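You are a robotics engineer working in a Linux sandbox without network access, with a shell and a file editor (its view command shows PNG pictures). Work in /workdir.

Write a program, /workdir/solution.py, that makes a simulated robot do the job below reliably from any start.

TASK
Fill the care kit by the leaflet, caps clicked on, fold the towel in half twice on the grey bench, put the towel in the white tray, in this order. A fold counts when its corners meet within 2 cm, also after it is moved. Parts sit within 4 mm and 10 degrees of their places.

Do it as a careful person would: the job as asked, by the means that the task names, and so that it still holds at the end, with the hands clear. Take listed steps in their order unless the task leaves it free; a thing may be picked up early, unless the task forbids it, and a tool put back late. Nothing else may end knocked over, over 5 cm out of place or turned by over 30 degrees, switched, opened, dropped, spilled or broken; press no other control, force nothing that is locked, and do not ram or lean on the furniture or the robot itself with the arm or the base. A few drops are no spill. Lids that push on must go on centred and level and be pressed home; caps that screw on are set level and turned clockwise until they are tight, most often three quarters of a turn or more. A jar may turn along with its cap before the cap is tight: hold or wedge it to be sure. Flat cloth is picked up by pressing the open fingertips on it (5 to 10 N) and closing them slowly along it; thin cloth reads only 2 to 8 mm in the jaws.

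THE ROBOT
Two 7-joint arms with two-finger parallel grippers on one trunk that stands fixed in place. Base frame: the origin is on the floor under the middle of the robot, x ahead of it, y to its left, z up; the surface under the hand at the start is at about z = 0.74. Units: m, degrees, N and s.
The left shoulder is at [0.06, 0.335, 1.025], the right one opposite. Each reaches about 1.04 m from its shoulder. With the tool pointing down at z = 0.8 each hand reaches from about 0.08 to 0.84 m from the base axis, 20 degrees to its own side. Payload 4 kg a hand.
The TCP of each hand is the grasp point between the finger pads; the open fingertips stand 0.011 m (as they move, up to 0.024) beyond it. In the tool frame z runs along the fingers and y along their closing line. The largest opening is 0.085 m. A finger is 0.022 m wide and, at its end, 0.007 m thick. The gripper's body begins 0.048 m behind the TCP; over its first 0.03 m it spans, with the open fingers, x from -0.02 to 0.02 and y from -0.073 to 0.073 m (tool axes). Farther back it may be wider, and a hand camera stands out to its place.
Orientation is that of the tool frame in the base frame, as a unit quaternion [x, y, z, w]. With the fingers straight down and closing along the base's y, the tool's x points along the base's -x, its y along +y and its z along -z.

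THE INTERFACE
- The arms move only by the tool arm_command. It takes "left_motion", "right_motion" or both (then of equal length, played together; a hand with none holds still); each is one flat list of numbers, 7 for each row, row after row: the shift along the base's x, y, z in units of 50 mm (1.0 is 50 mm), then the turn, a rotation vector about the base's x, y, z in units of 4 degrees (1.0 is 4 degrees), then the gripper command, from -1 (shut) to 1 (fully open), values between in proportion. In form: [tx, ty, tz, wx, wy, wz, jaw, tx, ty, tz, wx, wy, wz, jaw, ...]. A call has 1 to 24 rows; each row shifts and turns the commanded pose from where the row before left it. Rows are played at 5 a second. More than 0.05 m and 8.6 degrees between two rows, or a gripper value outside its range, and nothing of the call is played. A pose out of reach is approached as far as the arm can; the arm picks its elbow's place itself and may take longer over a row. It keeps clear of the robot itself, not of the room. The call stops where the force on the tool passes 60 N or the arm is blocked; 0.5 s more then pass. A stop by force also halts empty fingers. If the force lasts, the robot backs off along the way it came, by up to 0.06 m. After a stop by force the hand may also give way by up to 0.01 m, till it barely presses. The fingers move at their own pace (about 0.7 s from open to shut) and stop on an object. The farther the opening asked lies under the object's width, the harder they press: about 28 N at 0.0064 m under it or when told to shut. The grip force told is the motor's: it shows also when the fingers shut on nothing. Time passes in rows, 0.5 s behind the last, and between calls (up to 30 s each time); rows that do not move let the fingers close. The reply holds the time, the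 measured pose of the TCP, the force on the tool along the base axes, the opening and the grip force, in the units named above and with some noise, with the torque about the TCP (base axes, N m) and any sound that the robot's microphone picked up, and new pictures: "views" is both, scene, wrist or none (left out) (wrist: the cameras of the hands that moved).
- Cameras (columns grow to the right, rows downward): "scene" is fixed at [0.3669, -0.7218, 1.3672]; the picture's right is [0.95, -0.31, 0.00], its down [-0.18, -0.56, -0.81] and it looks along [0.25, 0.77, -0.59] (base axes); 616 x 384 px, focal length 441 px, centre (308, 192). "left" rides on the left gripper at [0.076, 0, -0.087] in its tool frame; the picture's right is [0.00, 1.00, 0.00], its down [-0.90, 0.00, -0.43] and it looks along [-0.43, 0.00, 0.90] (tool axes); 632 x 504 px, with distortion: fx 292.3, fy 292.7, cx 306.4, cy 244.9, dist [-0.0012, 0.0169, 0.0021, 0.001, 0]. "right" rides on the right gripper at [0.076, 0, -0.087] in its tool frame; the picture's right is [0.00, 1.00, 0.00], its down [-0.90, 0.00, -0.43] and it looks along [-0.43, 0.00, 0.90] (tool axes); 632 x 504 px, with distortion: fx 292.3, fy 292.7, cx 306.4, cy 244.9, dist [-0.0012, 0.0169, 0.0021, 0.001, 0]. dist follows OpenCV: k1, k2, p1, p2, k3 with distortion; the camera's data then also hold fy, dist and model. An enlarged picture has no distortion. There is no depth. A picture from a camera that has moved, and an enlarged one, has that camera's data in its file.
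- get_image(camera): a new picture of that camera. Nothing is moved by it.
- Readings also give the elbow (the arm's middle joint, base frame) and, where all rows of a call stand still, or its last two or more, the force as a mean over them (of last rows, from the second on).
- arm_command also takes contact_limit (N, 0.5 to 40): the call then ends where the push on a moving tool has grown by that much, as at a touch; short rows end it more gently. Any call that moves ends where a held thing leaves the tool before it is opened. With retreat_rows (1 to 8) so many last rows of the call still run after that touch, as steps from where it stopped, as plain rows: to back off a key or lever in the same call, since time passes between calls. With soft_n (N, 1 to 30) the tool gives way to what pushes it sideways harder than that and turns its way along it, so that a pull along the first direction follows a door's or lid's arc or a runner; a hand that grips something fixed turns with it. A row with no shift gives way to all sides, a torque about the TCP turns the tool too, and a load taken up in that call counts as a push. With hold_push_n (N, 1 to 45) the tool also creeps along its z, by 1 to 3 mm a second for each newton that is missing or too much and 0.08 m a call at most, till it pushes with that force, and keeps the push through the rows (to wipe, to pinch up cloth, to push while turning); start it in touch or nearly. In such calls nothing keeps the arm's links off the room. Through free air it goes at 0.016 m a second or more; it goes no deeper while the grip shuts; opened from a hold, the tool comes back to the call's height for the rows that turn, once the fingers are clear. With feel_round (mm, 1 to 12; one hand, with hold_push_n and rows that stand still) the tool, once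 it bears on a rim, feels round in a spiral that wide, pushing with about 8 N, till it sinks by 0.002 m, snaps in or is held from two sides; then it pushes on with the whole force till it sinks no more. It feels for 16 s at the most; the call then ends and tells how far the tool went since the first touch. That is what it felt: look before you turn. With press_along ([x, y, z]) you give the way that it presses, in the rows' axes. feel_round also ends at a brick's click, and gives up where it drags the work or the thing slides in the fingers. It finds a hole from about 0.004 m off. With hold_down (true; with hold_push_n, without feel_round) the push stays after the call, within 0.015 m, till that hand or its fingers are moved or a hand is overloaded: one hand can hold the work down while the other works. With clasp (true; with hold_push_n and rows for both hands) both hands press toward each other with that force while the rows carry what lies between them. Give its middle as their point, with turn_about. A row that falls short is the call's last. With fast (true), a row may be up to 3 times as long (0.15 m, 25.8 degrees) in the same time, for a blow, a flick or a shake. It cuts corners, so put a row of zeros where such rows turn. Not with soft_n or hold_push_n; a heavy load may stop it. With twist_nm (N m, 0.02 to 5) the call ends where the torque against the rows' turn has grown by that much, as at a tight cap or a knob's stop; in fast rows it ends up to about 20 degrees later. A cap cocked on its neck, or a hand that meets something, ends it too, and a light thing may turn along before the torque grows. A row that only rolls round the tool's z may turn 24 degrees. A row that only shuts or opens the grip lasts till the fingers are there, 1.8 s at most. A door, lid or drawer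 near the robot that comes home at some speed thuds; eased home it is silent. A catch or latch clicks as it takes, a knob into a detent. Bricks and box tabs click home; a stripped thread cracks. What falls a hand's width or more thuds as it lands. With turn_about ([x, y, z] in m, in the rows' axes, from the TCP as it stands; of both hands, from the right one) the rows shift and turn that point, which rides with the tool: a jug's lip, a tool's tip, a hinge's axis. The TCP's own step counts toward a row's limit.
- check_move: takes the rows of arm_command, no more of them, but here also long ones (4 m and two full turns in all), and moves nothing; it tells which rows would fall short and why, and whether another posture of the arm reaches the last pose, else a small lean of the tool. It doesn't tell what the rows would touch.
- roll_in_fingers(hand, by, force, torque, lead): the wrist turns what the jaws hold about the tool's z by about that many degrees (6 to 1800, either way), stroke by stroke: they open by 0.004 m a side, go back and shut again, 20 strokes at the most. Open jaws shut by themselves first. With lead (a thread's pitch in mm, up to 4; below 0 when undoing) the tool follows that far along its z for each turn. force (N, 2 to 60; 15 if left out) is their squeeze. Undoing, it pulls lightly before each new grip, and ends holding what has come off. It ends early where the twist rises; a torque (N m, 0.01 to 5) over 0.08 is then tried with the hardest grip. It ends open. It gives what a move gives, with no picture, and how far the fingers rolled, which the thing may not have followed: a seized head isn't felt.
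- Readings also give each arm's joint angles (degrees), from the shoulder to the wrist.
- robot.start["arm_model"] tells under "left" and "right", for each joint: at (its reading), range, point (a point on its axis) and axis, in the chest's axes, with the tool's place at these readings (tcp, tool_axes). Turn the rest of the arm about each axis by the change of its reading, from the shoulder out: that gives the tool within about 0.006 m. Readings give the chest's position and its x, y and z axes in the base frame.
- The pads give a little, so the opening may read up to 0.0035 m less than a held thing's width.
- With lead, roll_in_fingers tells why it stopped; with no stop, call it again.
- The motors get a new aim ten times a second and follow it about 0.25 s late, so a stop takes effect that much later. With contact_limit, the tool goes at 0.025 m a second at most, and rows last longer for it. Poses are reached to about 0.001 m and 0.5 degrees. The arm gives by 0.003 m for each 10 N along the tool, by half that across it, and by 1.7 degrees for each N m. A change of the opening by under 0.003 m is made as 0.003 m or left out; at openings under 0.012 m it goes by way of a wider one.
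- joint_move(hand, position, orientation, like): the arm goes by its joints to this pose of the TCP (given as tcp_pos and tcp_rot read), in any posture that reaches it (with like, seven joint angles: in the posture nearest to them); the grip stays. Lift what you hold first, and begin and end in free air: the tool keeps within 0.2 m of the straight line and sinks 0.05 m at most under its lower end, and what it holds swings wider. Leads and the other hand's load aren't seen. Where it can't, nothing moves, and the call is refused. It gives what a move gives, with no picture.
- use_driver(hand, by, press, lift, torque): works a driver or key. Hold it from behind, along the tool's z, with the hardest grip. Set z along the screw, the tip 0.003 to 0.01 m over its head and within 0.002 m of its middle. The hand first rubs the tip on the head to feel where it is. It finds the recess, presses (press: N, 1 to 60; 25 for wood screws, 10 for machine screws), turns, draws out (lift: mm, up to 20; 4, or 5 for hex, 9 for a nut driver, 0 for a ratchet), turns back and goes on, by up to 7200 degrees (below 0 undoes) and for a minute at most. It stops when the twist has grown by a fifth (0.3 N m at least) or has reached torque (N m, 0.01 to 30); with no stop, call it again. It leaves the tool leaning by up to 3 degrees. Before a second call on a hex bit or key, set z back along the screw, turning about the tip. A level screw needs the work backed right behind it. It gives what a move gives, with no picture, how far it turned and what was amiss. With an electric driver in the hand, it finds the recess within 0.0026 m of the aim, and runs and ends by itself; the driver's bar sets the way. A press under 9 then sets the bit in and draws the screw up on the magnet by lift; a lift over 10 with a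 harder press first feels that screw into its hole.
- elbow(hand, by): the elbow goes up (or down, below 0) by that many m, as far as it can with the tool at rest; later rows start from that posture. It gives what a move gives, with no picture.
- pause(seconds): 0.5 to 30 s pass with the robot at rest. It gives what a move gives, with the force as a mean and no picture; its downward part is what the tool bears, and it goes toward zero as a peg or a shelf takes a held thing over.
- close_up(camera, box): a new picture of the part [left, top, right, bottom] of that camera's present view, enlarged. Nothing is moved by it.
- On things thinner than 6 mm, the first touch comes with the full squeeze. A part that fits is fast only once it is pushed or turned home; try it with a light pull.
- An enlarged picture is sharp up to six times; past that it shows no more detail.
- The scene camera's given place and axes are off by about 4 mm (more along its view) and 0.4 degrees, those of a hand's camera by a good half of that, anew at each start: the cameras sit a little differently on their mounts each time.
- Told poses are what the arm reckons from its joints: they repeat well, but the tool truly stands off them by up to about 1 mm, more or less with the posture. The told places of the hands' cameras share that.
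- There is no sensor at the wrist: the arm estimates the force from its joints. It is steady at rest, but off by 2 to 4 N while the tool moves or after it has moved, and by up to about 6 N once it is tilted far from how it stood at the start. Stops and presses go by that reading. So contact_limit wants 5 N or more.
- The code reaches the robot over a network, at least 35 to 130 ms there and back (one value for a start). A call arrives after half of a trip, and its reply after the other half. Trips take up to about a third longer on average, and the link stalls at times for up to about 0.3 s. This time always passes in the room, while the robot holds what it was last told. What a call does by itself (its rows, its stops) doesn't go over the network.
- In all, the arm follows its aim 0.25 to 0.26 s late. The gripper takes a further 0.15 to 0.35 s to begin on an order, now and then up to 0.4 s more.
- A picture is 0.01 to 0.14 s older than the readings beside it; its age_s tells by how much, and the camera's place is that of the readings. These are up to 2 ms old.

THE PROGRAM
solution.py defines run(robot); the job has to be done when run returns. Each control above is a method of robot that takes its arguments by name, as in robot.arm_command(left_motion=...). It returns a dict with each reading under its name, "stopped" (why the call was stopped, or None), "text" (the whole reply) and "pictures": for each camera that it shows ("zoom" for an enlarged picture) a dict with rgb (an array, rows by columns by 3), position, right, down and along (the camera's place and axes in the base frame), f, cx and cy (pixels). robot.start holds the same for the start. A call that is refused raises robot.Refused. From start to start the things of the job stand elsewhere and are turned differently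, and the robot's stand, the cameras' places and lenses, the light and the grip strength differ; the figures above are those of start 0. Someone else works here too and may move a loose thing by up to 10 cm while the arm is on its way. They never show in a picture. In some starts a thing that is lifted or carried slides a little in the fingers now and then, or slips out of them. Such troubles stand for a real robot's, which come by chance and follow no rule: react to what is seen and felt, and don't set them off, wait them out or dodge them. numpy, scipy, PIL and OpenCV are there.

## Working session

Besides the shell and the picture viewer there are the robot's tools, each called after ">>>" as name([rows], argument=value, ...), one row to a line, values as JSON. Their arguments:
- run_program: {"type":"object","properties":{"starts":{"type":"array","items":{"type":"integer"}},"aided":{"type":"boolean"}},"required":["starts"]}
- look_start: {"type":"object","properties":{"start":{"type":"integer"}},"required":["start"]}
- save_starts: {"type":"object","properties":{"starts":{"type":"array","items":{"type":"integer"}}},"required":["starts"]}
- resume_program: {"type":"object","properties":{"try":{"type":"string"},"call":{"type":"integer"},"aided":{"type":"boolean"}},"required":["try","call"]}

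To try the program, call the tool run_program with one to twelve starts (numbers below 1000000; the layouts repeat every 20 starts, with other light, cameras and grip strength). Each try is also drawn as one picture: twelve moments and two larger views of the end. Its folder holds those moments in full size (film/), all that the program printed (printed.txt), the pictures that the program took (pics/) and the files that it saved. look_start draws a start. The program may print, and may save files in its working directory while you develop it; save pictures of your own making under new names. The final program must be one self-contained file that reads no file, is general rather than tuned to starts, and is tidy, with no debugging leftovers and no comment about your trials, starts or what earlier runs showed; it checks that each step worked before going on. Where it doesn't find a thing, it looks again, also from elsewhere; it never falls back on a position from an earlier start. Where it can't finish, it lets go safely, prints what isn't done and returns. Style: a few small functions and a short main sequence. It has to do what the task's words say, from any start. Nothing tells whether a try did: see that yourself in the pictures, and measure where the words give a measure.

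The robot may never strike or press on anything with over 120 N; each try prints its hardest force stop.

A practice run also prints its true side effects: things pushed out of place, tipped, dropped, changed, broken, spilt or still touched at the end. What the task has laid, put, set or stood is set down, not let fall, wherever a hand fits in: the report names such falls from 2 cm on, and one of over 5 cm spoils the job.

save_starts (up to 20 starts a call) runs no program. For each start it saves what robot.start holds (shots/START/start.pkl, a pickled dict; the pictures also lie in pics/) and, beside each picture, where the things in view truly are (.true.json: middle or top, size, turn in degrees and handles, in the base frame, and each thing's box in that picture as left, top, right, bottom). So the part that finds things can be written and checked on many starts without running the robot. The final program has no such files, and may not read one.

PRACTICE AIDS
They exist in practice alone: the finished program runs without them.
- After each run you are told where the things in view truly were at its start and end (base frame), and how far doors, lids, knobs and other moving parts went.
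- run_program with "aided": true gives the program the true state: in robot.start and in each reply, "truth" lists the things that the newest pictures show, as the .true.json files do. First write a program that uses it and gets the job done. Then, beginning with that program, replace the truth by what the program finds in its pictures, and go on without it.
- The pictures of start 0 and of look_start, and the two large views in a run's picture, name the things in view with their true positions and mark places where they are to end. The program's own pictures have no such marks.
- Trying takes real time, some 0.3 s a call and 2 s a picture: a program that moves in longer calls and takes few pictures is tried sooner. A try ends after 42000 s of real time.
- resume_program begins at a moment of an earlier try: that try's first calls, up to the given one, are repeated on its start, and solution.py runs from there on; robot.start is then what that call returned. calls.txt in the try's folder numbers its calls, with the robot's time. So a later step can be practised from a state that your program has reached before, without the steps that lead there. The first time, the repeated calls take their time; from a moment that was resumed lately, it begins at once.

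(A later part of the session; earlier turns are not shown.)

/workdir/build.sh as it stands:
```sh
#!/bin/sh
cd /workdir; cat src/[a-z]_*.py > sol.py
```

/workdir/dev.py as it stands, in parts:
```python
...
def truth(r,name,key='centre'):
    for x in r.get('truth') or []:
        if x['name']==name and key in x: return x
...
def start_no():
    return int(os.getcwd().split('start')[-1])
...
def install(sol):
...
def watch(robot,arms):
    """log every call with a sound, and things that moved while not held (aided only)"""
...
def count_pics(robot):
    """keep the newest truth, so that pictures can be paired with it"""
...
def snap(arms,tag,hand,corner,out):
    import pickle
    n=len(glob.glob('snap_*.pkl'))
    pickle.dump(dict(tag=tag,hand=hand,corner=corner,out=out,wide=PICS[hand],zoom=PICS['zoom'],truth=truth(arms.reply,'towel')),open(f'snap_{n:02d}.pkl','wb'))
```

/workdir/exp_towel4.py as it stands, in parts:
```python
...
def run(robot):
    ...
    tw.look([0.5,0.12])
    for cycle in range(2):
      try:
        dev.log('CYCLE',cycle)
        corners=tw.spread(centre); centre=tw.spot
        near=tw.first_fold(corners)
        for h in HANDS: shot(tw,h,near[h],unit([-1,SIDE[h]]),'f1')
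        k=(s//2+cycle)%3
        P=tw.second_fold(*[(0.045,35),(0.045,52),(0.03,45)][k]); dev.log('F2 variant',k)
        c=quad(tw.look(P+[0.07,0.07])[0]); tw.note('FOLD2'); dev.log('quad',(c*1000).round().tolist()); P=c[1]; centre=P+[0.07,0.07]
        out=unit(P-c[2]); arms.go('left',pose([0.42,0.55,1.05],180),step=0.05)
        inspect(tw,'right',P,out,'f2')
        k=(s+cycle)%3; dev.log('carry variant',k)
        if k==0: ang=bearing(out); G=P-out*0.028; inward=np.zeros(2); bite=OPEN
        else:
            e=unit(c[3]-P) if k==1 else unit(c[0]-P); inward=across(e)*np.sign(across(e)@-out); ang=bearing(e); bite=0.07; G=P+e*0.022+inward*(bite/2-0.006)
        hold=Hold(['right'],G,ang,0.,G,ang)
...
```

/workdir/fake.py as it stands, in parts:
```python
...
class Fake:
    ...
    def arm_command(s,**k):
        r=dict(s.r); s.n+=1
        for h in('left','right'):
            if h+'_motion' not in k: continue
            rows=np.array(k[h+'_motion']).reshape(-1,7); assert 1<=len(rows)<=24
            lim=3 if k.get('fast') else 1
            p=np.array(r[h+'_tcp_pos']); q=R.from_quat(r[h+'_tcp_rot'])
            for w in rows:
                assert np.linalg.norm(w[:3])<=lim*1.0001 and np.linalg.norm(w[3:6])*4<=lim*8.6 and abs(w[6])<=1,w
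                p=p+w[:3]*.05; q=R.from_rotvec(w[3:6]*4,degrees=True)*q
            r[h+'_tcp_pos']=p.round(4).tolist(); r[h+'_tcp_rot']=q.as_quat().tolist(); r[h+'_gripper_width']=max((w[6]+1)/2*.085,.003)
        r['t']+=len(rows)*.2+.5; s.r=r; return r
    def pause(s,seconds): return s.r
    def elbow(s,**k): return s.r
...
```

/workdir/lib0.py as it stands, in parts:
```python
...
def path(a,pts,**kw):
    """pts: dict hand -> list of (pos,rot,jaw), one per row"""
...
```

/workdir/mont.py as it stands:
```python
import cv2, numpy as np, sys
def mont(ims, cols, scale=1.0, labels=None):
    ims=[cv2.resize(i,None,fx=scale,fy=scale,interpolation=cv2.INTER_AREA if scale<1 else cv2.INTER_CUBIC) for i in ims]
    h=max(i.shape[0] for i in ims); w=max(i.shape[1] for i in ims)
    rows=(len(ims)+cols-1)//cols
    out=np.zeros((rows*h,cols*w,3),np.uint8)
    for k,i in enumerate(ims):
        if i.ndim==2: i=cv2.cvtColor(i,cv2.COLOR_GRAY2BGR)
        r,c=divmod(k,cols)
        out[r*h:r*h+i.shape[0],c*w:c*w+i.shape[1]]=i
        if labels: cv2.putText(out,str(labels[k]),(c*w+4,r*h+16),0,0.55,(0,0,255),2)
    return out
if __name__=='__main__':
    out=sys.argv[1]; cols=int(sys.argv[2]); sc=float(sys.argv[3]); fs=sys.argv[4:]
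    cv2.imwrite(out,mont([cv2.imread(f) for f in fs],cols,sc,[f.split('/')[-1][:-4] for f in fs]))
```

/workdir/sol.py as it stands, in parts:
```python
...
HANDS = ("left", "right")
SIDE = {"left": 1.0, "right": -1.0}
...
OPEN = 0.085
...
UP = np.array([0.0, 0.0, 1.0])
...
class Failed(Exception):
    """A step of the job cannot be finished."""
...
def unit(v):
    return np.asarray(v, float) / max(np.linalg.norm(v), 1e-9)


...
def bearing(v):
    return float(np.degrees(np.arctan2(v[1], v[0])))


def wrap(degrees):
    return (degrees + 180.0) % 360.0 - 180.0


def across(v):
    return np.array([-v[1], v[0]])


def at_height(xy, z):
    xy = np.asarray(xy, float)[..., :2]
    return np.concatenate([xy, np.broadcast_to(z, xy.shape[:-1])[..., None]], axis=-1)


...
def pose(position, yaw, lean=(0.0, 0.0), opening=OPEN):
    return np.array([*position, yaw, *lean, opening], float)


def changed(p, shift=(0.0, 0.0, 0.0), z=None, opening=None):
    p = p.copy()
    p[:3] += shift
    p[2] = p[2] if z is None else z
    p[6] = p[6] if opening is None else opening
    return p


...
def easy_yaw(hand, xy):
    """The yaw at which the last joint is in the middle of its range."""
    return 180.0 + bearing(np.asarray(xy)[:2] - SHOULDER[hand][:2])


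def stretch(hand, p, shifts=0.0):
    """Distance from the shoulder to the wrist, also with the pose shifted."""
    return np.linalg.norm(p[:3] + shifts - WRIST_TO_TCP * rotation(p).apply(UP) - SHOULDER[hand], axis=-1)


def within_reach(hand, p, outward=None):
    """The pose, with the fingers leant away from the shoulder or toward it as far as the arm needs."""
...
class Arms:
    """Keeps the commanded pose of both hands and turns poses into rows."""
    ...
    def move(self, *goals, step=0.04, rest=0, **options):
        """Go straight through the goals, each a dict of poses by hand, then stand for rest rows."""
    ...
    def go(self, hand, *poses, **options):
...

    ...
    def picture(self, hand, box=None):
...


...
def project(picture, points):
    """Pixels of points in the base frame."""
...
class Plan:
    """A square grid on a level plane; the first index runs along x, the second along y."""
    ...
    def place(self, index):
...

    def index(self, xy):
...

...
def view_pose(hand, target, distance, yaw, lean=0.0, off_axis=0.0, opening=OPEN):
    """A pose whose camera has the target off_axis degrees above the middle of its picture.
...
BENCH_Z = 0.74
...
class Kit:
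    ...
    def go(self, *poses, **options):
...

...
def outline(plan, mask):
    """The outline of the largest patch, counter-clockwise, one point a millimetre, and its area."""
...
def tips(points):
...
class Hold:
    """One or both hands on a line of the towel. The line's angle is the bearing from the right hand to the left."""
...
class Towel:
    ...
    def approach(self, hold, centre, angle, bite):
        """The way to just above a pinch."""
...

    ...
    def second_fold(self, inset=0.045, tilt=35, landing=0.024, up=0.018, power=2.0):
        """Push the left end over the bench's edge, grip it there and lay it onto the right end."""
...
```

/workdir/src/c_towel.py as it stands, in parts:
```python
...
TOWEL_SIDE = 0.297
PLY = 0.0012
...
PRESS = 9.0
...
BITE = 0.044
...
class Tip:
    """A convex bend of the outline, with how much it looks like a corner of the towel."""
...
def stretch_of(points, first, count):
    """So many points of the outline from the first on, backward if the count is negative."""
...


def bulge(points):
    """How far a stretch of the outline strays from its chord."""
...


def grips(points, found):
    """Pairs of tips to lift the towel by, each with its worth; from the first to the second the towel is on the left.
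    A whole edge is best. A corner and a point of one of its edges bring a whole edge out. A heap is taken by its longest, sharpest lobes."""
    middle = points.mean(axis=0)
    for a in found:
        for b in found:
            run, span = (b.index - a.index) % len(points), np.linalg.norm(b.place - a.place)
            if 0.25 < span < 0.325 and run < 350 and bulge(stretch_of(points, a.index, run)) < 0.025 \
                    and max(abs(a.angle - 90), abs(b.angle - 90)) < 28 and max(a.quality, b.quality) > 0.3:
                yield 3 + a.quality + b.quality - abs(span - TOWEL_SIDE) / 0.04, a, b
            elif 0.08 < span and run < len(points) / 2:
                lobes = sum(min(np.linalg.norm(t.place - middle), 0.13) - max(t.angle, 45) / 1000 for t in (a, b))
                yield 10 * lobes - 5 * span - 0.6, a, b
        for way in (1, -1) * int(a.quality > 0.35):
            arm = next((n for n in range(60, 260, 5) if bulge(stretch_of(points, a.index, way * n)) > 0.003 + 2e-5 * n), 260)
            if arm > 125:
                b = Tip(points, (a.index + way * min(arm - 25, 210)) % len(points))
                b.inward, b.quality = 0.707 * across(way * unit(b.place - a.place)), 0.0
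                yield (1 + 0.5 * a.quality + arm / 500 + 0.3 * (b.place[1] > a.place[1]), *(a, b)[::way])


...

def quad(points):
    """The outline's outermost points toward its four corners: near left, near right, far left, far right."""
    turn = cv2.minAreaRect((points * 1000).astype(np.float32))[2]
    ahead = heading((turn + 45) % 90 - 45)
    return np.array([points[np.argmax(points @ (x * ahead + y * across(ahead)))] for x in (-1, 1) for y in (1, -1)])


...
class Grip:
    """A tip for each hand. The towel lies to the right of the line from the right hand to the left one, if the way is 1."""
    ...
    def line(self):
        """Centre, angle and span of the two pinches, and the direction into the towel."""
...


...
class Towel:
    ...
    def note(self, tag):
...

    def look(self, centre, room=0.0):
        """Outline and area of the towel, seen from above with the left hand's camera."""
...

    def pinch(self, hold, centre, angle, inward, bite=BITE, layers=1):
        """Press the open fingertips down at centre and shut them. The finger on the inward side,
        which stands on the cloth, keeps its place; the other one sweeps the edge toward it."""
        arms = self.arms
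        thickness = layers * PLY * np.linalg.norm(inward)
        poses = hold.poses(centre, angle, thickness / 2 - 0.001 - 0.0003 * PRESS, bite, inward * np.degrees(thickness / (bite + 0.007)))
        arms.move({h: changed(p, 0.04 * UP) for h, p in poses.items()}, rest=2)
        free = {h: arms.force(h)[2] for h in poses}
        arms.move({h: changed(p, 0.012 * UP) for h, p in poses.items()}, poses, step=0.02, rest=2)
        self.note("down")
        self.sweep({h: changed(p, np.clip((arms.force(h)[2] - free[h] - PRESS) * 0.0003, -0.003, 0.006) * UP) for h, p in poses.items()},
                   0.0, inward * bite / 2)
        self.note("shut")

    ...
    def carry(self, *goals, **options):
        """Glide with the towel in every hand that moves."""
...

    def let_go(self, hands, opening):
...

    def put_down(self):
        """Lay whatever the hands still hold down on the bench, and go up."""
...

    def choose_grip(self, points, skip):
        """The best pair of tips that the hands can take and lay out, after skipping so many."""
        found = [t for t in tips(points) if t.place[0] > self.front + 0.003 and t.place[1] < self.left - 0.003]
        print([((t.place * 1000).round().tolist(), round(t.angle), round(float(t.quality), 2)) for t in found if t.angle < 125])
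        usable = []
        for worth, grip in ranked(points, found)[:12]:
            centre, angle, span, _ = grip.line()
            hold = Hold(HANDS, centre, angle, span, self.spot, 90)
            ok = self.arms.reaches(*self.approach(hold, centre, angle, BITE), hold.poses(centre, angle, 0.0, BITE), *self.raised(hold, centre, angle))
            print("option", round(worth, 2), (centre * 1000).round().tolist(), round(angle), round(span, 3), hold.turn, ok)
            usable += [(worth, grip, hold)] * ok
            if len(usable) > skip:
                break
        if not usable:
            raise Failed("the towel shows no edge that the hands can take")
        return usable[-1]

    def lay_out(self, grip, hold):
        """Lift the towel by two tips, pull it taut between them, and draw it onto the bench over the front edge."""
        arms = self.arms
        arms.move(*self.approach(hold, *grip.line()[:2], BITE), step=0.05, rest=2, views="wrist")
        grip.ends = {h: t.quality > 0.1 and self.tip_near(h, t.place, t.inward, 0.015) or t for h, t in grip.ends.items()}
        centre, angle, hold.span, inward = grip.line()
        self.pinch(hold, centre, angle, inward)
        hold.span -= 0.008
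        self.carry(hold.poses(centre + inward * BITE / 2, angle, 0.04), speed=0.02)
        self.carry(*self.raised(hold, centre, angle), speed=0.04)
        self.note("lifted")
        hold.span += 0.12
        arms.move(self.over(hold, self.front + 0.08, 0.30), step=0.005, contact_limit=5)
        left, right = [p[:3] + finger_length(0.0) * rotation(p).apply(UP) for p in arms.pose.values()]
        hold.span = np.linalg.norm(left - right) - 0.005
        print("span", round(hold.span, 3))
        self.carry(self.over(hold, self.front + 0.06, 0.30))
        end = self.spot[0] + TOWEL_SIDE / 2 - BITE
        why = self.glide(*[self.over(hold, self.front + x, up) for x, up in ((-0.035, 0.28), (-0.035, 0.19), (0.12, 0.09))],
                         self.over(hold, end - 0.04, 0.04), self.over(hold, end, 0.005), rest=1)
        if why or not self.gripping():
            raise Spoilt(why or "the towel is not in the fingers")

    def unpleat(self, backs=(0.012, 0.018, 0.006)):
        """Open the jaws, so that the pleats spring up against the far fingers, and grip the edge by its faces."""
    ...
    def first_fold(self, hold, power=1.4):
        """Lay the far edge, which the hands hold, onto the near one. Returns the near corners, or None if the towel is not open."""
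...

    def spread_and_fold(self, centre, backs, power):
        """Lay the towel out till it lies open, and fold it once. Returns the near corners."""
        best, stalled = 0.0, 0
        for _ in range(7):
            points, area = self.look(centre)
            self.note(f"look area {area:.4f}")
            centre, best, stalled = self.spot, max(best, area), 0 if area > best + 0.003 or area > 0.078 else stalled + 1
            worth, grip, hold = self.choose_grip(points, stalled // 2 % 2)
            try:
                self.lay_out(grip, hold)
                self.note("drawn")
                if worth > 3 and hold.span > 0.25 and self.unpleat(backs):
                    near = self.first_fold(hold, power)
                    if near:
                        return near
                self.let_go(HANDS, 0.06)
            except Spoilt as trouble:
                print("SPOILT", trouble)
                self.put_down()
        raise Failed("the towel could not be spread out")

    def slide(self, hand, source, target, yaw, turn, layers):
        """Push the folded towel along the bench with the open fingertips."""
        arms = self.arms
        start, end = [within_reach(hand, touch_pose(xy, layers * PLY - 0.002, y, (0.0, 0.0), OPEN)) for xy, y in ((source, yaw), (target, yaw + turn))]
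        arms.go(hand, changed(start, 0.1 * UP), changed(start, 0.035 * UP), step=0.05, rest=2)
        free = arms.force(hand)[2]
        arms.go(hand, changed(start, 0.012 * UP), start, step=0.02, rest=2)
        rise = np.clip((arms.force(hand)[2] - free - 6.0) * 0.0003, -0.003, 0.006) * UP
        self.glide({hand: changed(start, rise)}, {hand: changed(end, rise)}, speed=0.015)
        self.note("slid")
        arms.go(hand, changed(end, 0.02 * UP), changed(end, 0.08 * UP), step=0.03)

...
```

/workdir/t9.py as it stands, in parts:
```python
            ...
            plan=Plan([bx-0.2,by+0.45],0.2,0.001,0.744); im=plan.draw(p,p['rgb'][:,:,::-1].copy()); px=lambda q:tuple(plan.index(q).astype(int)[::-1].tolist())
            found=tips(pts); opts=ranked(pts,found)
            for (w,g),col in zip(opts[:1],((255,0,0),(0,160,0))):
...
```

View /workdir/viz/a.png

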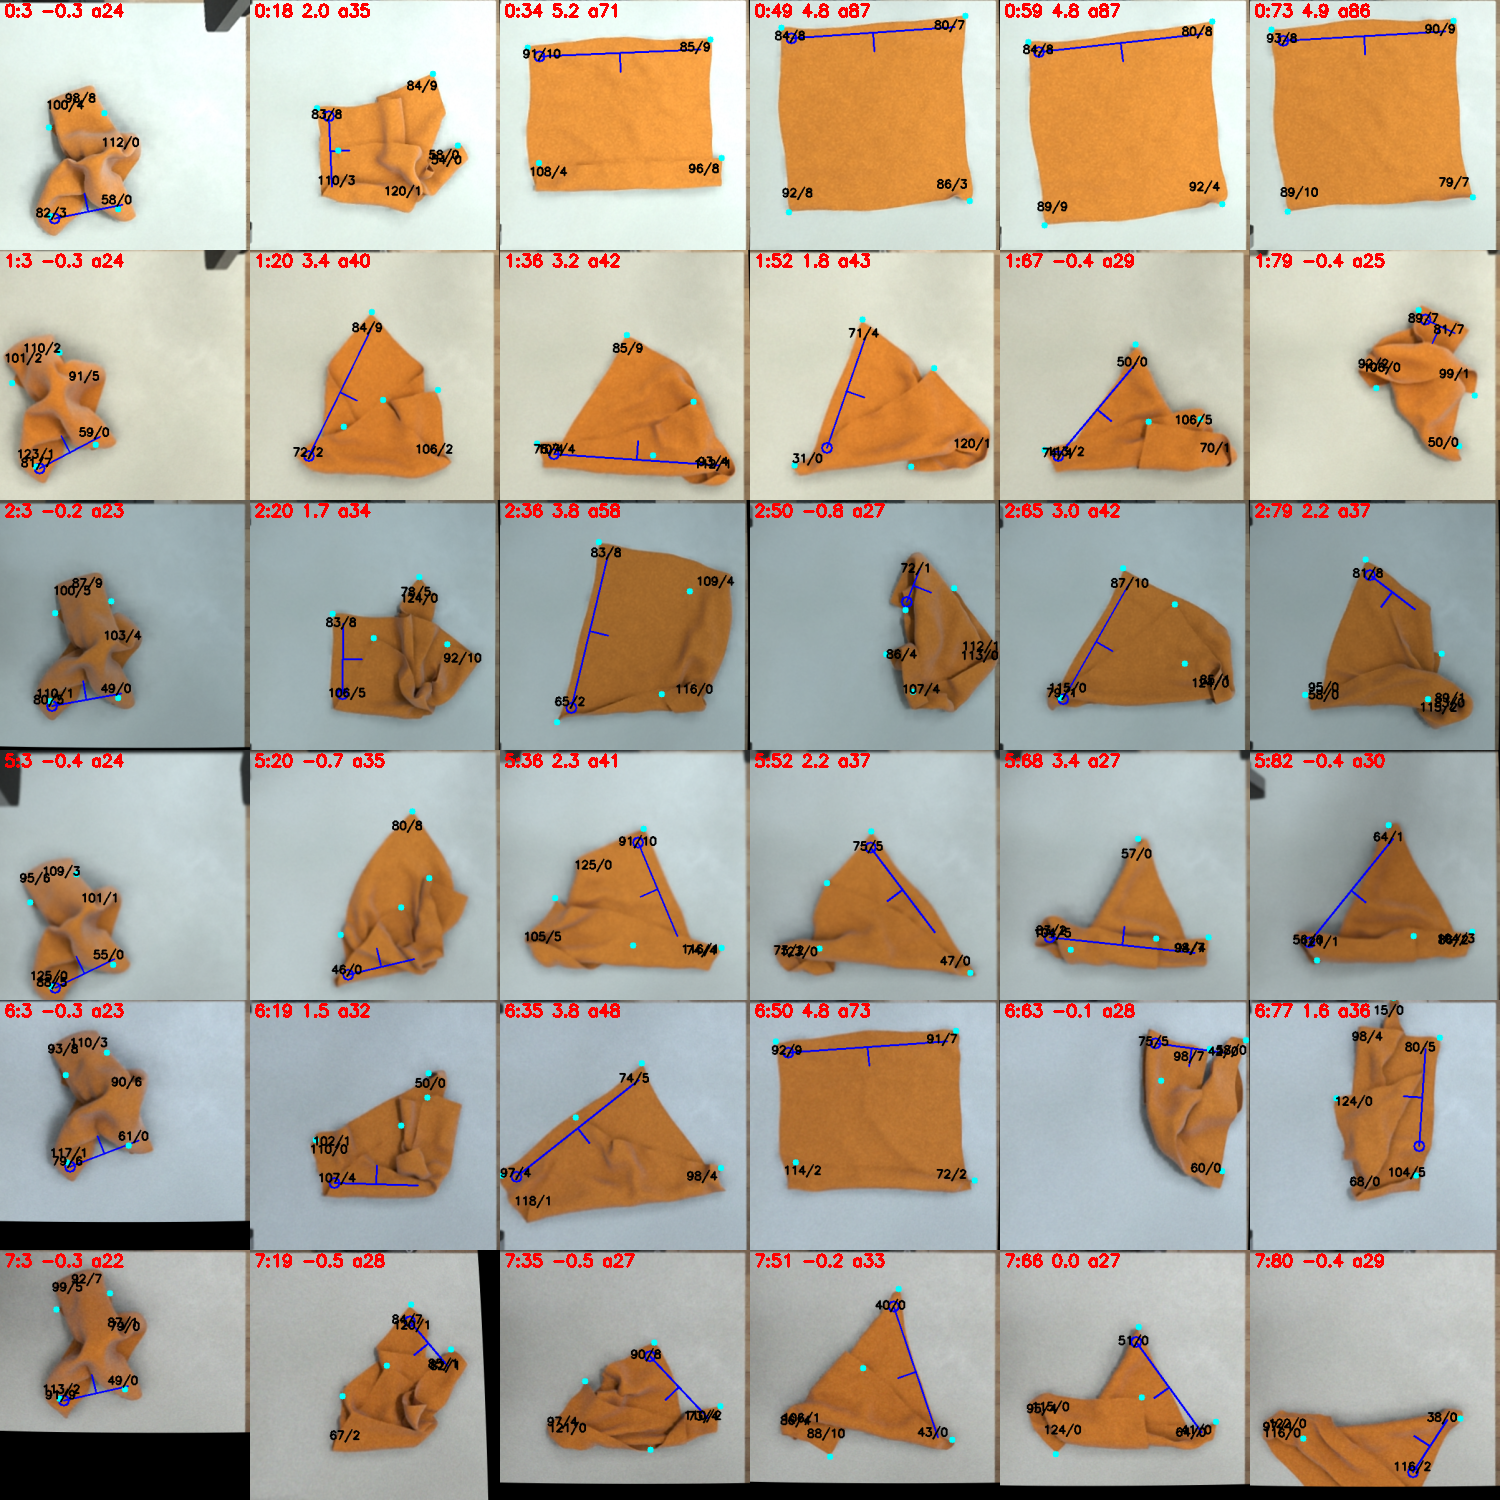

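```bash
cd /workdir
python3 - <<'EOF'
s=open('/workdir/src/c_towel.py').read()
old=s[s.index('def grips(points, found):'):s.index('def quad(points):')]
new='''def grips(points, found, combed):
    """Pairs of tips to lift the towel by, each with its worth; from the first to the second the towel is on the left.
    A whole edge is best. A corner and a point of one of its edges bring a whole edge out; once the towel is combed,
    its nearest tip is a corner. A heap is taken by its longest, sharpest lobes."""
    middle, area = points.mean(axis=0), cv2.contourArea(points.astype(np.float32))
    for a in found:
        for b in found:
            run, span = (b.index - a.index) % len(points), np.linalg.norm(b.place - a.place)
            if 0.25 < span < 0.325 and run < 350 and bulge(stretch_of(points, a.index, run)) < 0.025 and area > 0.05 \\
                    and max(abs(a.angle - 90), abs(b.angle - 90)) < 28 and max(a.quality, b.quality) > 0.3:
                yield 3 + a.quality + b.quality - abs(span - TOWEL_SIDE) / 0.04, a, b
            elif 0.08 < span and run < len(points) / 2:
                lobes = sum(min(np.linalg.norm(t.place - middle), 0.13) - max(t.angle, 45) / 1000 for t in (a, b))
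                yield 10 * lobes - 5 * span - 0.6, a, b
        trailing = combed and a.angle < 115 and a.place[0] < points[:, 0].min() + 0.005
        for way in (1, -1) * int(trailing or a.quality > 0.35):
            arm = next((n for n in range(60, 260, 5) if bulge(stretch_of(points, a.index, way * n)) > 0.004 + 3e-5 * n), 260)
            if arm > 125 or trailing:
                b = Tip(points, (a.index + way * np.clip(arm - 20, 115, 210)) % len(points))
                b.inward, b.quality = 0.707 * across(way * unit(b.place - a.place)), 0.0
                yield (1 + 0.5 * max(a.quality, trailing) + arm / 400 + 0.15 * (b.place[1] > a.place[1]), *(a, b)[::way])


def ranked(points, found, combed):
    """The grips with their worth, the best first. The near edge, which was combed last, is the likeliest to be clean."""
    options = []
    for worth, a, b in grips(points, found, combed):
        for grip in (Grip(a, b, 1.0), Grip(b, a, -1.0)):
            _, angle, _, inward = grip.line()
            options += [(worth + 0.3 * inward[0] * (worth > 1) - 0.02 * abs(angle - 90) / 90, grip)] * int(abs(angle - 90) < 115)
    return sorted(options, key=lambda option: -option[0])


'''
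s=s.replace(old,new)
s=s.replace("def choose_grip(self, points, skip):","def choose_grip(self, points, combed, skip):").replace("ranked(points, found)[:12]","ranked(points, found, combed)[:12]")
old=s[s.index('    def pinch(self'):s.index('        arms.move({h: changed(p, 0.04 * UP) for h, p in poses.items()}, rest=2)')]
new='''    def pinch(self, hold, centre, angle, inward, bite=BITE, layers=0):
        """Press the open fingertips down at centre, on so many layers, and shut them. At an edge, the finger on the
        inward side stands on the cloth and keeps its place, and the other one sweeps the edge toward it."""
        arms = self.arms
        step = PLY * np.linalg.norm(inward)
        poses = hold.poses(centre, angle, layers * PLY + step / 2 - 0.001 - 0.0003 * PRESS, bite, inward * np.degrees(step / (bite + 0.007)))
'''
s=s.replace(old,new)
s=s.replace('''    def lay_out(self, grip, hold):
        """Lift the towel by two tips, pull it taut between them, and draw it onto the bench over the front edge."""''','''    def lay_out(self, grip, hold, layers):
        """Lift the towel by two tips, pull it taut between them, and draw it onto the bench over the front edge.
        Of a folded towel, only the top layer is taken."""''')
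s=s.replace('''        self.pinch(hold, centre, angle, inward)
        hold.span -= 0.008
        self.carry(hold.poses(centre + inward * BITE / 2, angle, 0.04), speed=0.02)''','''        if layers > 1:
            centre = centre + 0.02 * inward
        self.pinch(hold, centre, angle, inward * (layers == 1), BITE, layers * (layers > 1))
        hold.span -= 0.008
        self.carry(hold.poses(centre + inward * BITE / 2, angle, 0.04), speed=0.02)''')
old=s[s.index('    def spread_and_fold'):s.index('    def slide(')]
new='''    def spread_and_fold(self, centre, layers, backs, power):
        """Lay the towel out till it lies open, and fold it once. Returns the near corners."""
        best, stalled, combed = 0.0, 0, False
        for _ in range(6):
            points, area = self.look(centre)
            self.note(f"look area {area:.4f}")
            centre, best, stalled = self.spot, max(best, area), 0 if area > best + 0.003 or area > 0.078 else stalled + 1
            worth, grip, hold = self.choose_grip(points, combed, stalled // 2 % 2)
            try:
                self.lay_out(grip, hold, layers)
                self.note("drawn")
                if worth > 3 and hold.span > 0.25 and self.unpleat(backs):
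                    near = self.first_fold(hold, power)
                    if near:
                        return near
                self.let_go(HANDS, 0.06)
                combed, layers = True, 1
            except Spoilt as trouble:
                print("SPOILT", trouble)
                self.put_down()
                combed, layers = False, 1
        raise Failed("the towel could not be spread out")

'''
s=s.replace(old,new)
open('/workdir/src/c_towel.py','w').write(s)
EOF
sed -i 's/opts=ranked(pts,found)/opts=ranked(pts,found,no>4)/' t9.py
./build.sh && python3 t9.py 040 6 1 1 2 5 6 7 13
```

```text
(no output)
```

View /workdir/viz/a.png

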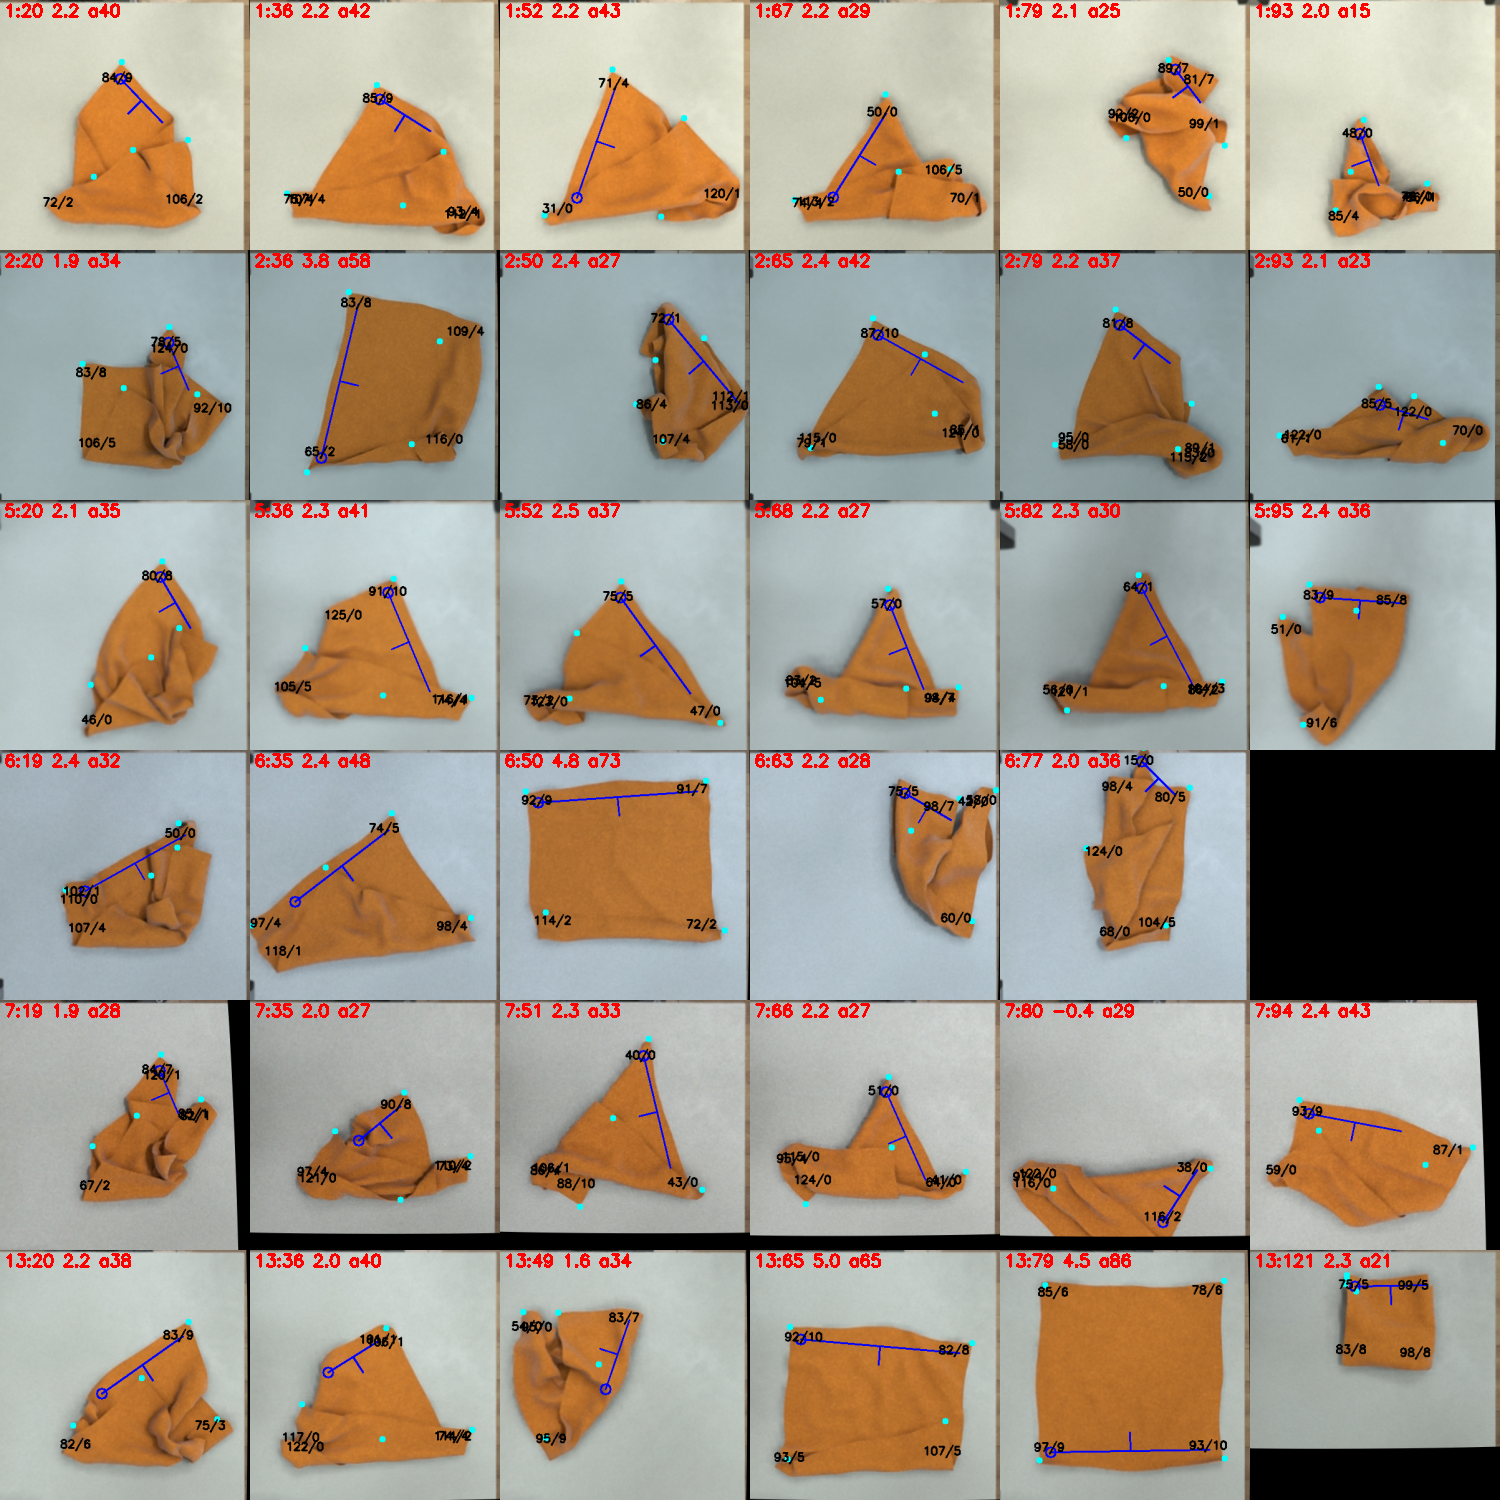

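```bash
cd /workdir && cat > exp_towel5.py <<'EOF'
import sys; sys.path.insert(0,'/workdir')
import sol, dev, json
from sol import *
dev.install(sol)
def inspect(tw,hand,corner,out,tag):
    arms=tw.arms
    yaw=bearing(-out); e=easy_yaw(hand,corner); yaw=e+wrap(yaw-e)
    if abs(yaw-e)>140: yaw=e+np.sign(yaw-e)*140
    p=within_reach(hand,view_pose(hand,at_height(corner-out*0.015,BENCH_Z+0.005),0.2,yaw,0,14))
    arms.go(hand,p,step=0.05,rest=1,views='wrist'); shot(tw,hand,corner,out,tag)
def shot(tw,hand,corner,out,tag):
    arms=tw.arms; pic=dev.PICS[hand]
    u,v=project(pic,at_height(corner-out*0.015,BENCH_Z+0.005)); u=np.clip(u,100,532); v=np.clip(v,80,424)
    arms.picture(hand,[u-100,v-80,u+100,v+80]); dev.snap(arms,tag,hand,corner,out)
def run(robot):
    arms=Arms(robot); s=dev.start_no(); dev.watch(robot,arms); dev.count_pics(robot)
    bx,by=dev.BENCH[s%20]; no=STARTS.index(s) if s in STARTS else 0
    tw=Towel(arms,bx-0.396,by+0.6425); centre=dev.truth(robot.start,'towel')['centre'][:2]
    tw.look([0.5,0.12]); layers=1
    for cycle in range(2):
      try:
        backs=[(0.012,0.018,0.006),(0.018,0.006,0.012),(0.006,0.012,0.018)][(no//3+cycle)%3]; power=[1.15,1.4,1.7][(no+cycle)%3]
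        dev.log('CYCLE',cycle,backs,power)
        near=tw.spread_and_fold(centre,layers,backs,power); centre=tw.spot; layers=2
        for h in HANDS: shot(tw,h,near[h],unit([-1,SIDE[h]]),'f1')
        k=(no//2+cycle)%2
        P=tw.second_fold(*[(0.04,35,0.024,0.018,2.0),(0.028,35,0.024,0.018,1.5)][k]); dev.log('F2 variant',k); layers=4
        c=quad(tw.look(P+[0.07,0.07])[0]); tw.note('FOLD2'); dev.log('quad',(c*1000).round().tolist()); P=c[1]; centre=P+[0.07,0.07]
        out=unit(P-c[2]); arms.go('left',pose([0.42,0.55,1.05],180),step=0.05)
        inspect(tw,'right',P,out,'f2')
        ang=bearing(out); G=P-out*0.028; bite=OPEN
        hold=Hold(['right'],G,ang,0.,G,ang)
        arms.move(*tw.approach(hold,G,ang,bite),step=0.05); tw.pinch(hold,G,ang,np.zeros(2),bite); G=arms.pose['right'][:2].copy()
        tw.carry(hold.poses(G-out*0.01,ang,0.05),hold.poses(G-out*0.12,ang,0.22),speed=0.025); tw.note('carried')
        tw.carry(hold.poses(G-out*0.15,ang,0.19),hold.poses(G-out*0.04,ang,0.05),hold.poses(G,ang,0.008))
        tw.let_go(['right'],0.06)
        shot(tw,'right',P,out,'end')
        tw.note('END')
      except Spoilt as e: dev.log('SPOILT',e); tw.put_down(); layers=1
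      except Failed as e: dev.log('FAILED',e); return
      except robot.Refused as e: dev.log('REFUSED',e); return
STARTS=[0,1,2,5,6,7,8,10,11,13,18,19]
EOF
python3 - <<'EOF'
s=open('/workdir/fake.py').read()
s=s.replace("    def pause(s,seconds)","""    def check_move(s,**k):
        for h in('left','right'):
            if h+'_motion' in k: assert len(k[h+'_motion'])<=24*7
        return {'text':'every row is in reach'}
    def joint_move(s,hand,position,orientation,like):
        s.r=dict(s.r); s.r[hand+'_tcp_pos']=position; s.r[hand+'_tcp_rot']=orientation; return s.r
    def pause(s,seconds)""")
s=s.replace("max((w[6]+1)/2*.085,.003)","max((w[6]+1)/2*.085,.0016)")
open('/workdir/fake.py','w').write(s)
EOF
cat > smoke_towel.py <<'EOF'
import sys; sys.path.insert(0,'/workdir'); import os
import numpy as np, fake, sol, dev, exp_towel5 as ex
from sol import *
for n in (10,7,18,6):
    os.makedirs(f'/tmp/fake_start{n}',exist_ok=True); os.chdir(f'/tmp/fake_start{n}')
    f=fake.Fake(n); dev.LOG=open('log.txt','w')
    def mask_look(self,centre,room=0.,real=Towel.look):
        real(self,centre,room); st=self.__dict__.setdefault('k',0); self.k+=1
        w,h=(0.295,0.295) if st<2 else (0.15,0.3) if st<4 else (0.15,0.15) if st<6 else (0.295,0.295)
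        plan=Plan(centre,0.35,0.001,0.74); d=np.abs(plan.points[...,:2]-centre); self.m=(plan,((d[...,0]<w/2)&(d[...,1]<h/2)).astype(float))
        return outline(*self.m)
    if n==10:
        Towel.look=mask_look; ex.shot=lambda *a:None
        def near(self,h,p,i,r):
            t=tips(outline(*self.m)[0])[0]; t.place=p; t.inward=i; return t
        Towel.tip_near=near
        play=Arms.play
        def p(self,paths,**o):
            if o.get('contact_limit'): paths={h:v[:3] for h,v in paths.items()}
            for h,v in paths.items():
                for q in v:
                    L=stretch(h,q)
                    if L<0.255 or L>0.722: worst.append((h,q.round(2).tolist(),round(L,3)))
            return play(self,paths,**o)
        Arms.play=p
    worst=[]
    ex.run(f)
    __import__("builtins").print(n,f.n,round(f.r['t']),len(worst),worst[::max(len(worst)//5,1)])
EOF
python3 smoke_towel.py; grep -v '^      \[' /tmp/fake_start10/log.txt | cut -c1-150 | head -50
```

```text
10 96 237 34 [('left', [0.2, 0.26, 0.95, 205.0, 0.0, -30.0, 0.07], np.float64(0.252)), ('left', [0.17, 0.33, 0.86, 180.0, 0.0, -45.0, 0.06], np.float64(0.245)), ('left', [0.17, 0.27, 0.75, 180.0, 0.0, -45.0, 0.06], np.float64(0.199)), ('left', [0.17, 0.25, 0.78, 180.0, -0.0, -45.0, 0.06], np.float64(0.179)), ('left', [0.17, 0.27, 0.78, 180.0, -0.0, -45.0, 0.0], np.float64(0.192)), ('left', [0.17, 0.21, 0.85, 180.0, -0.0, -30.27, 0.0], np.float64(0.149))]
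7 97 234 0 []
18 98 232 5 [('left', [0.22, 0.37, 0.86, 180.0, -0.0, -15.45, 0.0], np.float64(0.242)), ('left', [0.22, 0.35, 0.87, 180.0, -0.0, -8.19, 0.0], np.float64(0.226)), ('left', [0.22, 0.33, 0.87, 180.0, -0.0, -0.94, 0.0], np.float64(0.22)), ('left', [0.22, 0.32, 0.86, 180.0, 0.0, 6.32, 0.0], np.float64(0.224)), ('left', [0.22, 0.3, 0.86, 180.0, 0.0, 13.7, 0.0], np.float64(0.238))]
6 94 228 0 []
CYCLE 0 (0.006, 0.012, 0.018) 1.4
look area 0.0864 t7.7 real0 stop=None |l [0.334, -0.045, 1.092] F[0.0, 0.0, 0.0] w85.0 |r [0.48, -0.425, 1.02] F[0.0, 0.0, 0.0] w85.0
[([249.0, -192.0], 90, 1.0), ([543.0, -192.0], 90, 1.0), ([543.0, 102.0], 90, 1.0), ([249.0, 102.0], 90, 1.0)]
option 5.22 [268.0, -45.0] 90 0.258 {'left': 0, 'right': 0} True
down       t14.6 real0 stop=None |l [0.268, 0.084, 0.759] F[0.0, 0.0, 0.0] w44.0 |r [0.268, -0.174, 0.759] F[0.0, 0.0, 0.0] w44.0
shut       t16.9 real0 stop=None |l [0.29, 0.084, 0.759] F[0.0, 0.0, 0.0] w1.6 |r [0.29, -0.174, 0.759] F[0.0, 0.0, 0.0] w1.6
lifted     t21.3 real0 stop=None |l [0.282, 0.192, 1.064] F[0.0, 0.0, 0.0] w1.6 |r [0.282, -0.058, 1.064] F[0.0, 0.0, 0.0] w1.6
span 0.273
drawn      t31.7 real0 stop=None |l [0.53, 0.208, 0.769] F[0.0, 0.0, 0.0] w1.6 |r [0.53, -0.065, 0.769] F[0.0, 0.0, 0.0] w1.6
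sprung     t34.4 real0 stop=None |l [0.508, 0.208, 0.765] F[0.0, 0.0, 0.0] w56.0 |r [0.508, -0.065, 0.765] F[0.0, 0.0, 0.0] w56.0
regrip6    t37.1 real0 stop=None |l [0.533, 0.208, 0.769] F[0.0, 0.0, 0.0] w1.6 |r [0.533, -0.065, 0.769] F[0.0, 0.0, 0.0] w1.6
arc        t40.2 real0 stop=None |l [0.424, 0.208, 0.872] F[0.0, 0.0, 0.0] w1.6 |r [0.424, -0.065, 0.872] F[0.0, 0.0, 0.0] w1.6
tails [39, 39]
laid       t43.1 real0 stop=None |l [0.315, 0.208, 0.772] F[0.0, 0.0, 0.0] w1.6 |r [0.315, -0.065, 0.772] F[0.0, 0.0, 0.0] w1.6
open       t45.7 real0 stop=None |l [0.315, 0.208, 0.862] F[0.0, 0.0, 0.0] w60.0 |r [0.315, -0.065, 0.862] F[0.0, 0.0, 0.0] w60.0
FOLD1      t49.2 real0 stop=None |l [0.289, 0.072, 1.092] F[0.0, 0.0, 0.0] w85.0 |r [0.48, -0.308, 1.02] F[0.0, 0.0, 0.0] w85.0
slid       t56.5 real0 stop=None |l [0.349, 0.232, 0.75] F[0.0, 0.0, 0.0] w85.0 |r [0.48, -0.308, 1.02] F[0.0, 0.0, 0.0] w85.0
overhang   t59.5 real0 stop=None |l [0.349, 0.09, 1.092] F[0.0, 0.0, 0.0] w85.0 |r [0.48, -0.55, 1.02] F[0.0, 0.0, 0.0] w85.0
quad [[276.0, 301.0], [276.0, 3.0], [424.0, 301.0], [424.0, 3.0]]
gripped    t68.2 real0 stop=None |l [0.304, 0.272, 0.777] F[0.0, 0.0, 0.0] w1.6 |r [0.48, -0.55, 1.02] F[0.0, 0.0, 0.0] w85.0
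over       t73.1 real0 stop=None |l [0.304, 0.013, 0.778] F[0.0, 0.0, 0.0] w1.6 |r [0.48, -0.55, 1.02] F[0.0, 0.0, 0.0] w85.0
off        t75.9 real0 stop=None |l [0.304, -0.01, 0.871] F[0.0, 0.0, 0.0] w18.0 |r [0.48, -0.55, 1.02] F[0.0, 0.0, 0.0] w85.0
F2 variant 1
FOLD2      t77.6 real0 stop=None |l [0.284, 0.073, 1.092] F[0.0, 0.0, 0.0] w85.0 |r [0.48, -0.307, 1.02] F[0.0, 0.0, 0.0] w85.0
quad [[273.0, 148.0], [272.0, -0.0], [420.0, 147.0], [420.0, -0.0]]
down       t92.5 real0 stop=None |l [0.42, 0.55, 1.05] F[0.0, 0.0, 0.0] w85.0 |r [0.292, 0.02, 0.747] F[0.0, 0.0, 0.0] w85.0
shut       t96.0 real0 stop=None |l [0.42, 0.55, 1.05] F[0.0, 0.0, 0.0] w85.0 |r [0.292, 0.02, 0.758] F[0.0, 0.0, 0.0] w1.6
carried    t99.3 real0 stop=None |l [0.42, 0.55, 1.05] F[0.0, 0.0, 0.0] w85.0 |r [0.377, 0.104, 0.984] F[0.0, 0.0, 0.0] w1.6
laid       t103.2 real0 stop=None |l [0.42, 0.55, 1.05] F[0.0, 0.0, 0.0] w85.0 |r [0.292, 0.02, 0.772] F[0.0, 0.0, 0.0] w1.6
open       t105.8 real0 stop=None |l [0.42, 0.55, 1.05] F[0.0, 0.0, 0.0] w85.0 |r [0.292, 0.02, 0.862] F[0.0, 0.0, 0.0] w60.0
END        t105.8 real0 stop=None |l [0.42, 0.55, 1.05] F[0.0, 0.0, 0.0] w85.0 |r [0.292, 0.02, 0.862] F[0.0, 0.0, 0.0] w60.0
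CYCLE 1 (0.012, 0.018, 0.006) 1.7
look area 0.0222 t108.7 real0 stop=None |l [0.281, 0.07, 1.092] F[0.0, 0.0, 0.0] w85.0 |r [0.48, -0.31, 1.02] F[0.0, 0.0, 0.0] w85.0
[([268.0, -4.0], 90, 1.0), ([417.0, -4.0], 90, 1.0), ([417.0, 145.0], 90, 1.0), ([268.0, 145.0], 90, 1.0)]
option 2.35 [287.0, 75.0] 90 0.122 {'left': 180, 'right': 180} True
down       t115.4 real1 stop=None |l [0.307, 0.142, 0.764] F[0.0, 0.0, 0.0] w44.0 |r [0.307, 0.008, 0.765] F[0.0, 0.0, 0.0] w44.0
shut       t117.7 real1 stop=None |l [0.307, 0.142, 0.764] F[0.0, 0.0, 0.0] w1.6 |r [0.307, 0.008, 0.764] F[0.0, 0.0, 0.0] w1.6
lifted     t122.1 real1 stop=None |l [0.282, 0.077, 1.066] F[0.0, 0.0, 0.0] w1.6 |r [0.282, -0.051, 1.066] F[0.0, 0.0, 0.0] w1.6
span 0.126
drawn      t132.5 real1 stop=None |l [0.53, 0.087, 0.77] F[0.0, 0.0, 0.0] w1.6 |r [0.53, -0.051, 0.77] F[0.0, 0.0, 0.0] w1.6
laid       t132.5 real1 stop=None |l [0.53, 0.087, 0.77] F[0.0, 0.0, 0.0] w1.6 |r [0.53, -0.051, 0.77] F[0.0, 0.0, 0.0] w1.6
open       t135.1 real1 stop=None |l [0.53, 0.087, 0.86] F[0.0, 0.0, 0.0] w60.0 |r [0.53, -0.051, 0.86] F[0.0, 0.0, 0.0] w60.0
look area 0.0864 t137.8 real1 stop=None |l [0.425, 0.01, 1.092] F[0.0, 0.0, 0.0] w85.0 |r [0.48, -0.308, 1.02] F[0.0, 0.0, 0.0] w85.0
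[([279.0, -76.0], 90, 1.0), ([573.0, -76.0], 90, 1.0), ([573.0, 218.0], 90, 1.0), ([278.0, 218.0], 90, 1.0)]
option 5.22 [297.0, 72.0] 90 0.258 {'left': 180, 'right': 0} True
down       t144.7 real1 stop=None |l [0.297, 0.201, 0.759] F[0.0, 0.0, 0.0] w44.0 |r [0.297, -0.057, 0.759] F[0.0, 0.0, 0.0] w44.0
shut       t147.0 real1 stop=None |l [0.319, 0.201, 0.759] F[0.0, 0.0, 0.0] w1.6 |r [0.319, -0.057, 0.759] F[0.0, 0.0, 0.0] w1.6
lifted     t151.2 real1 stop=None |l [0.282, 0.193, 1.064] F[0.0, 0.0, 0.0] w1.6 |r [0.282, -0.057, 1.064] F[0.0, 0.0, 0.0] w1.6
span 0.273
drawn      t161.6 real1 stop=None |l [0.53, 0.208, 0.769] F[0.0, 0.0, 0.0] w1.6 |r [0.53, -0.065, 0.769] F[0.0, 0.0, 0.0] w1.6
```

```bash
cd /workdir && cp exp_towel5.py solution.py && cp src/c_towel.py old_c_towel5.py
```

```text
(no output)
```

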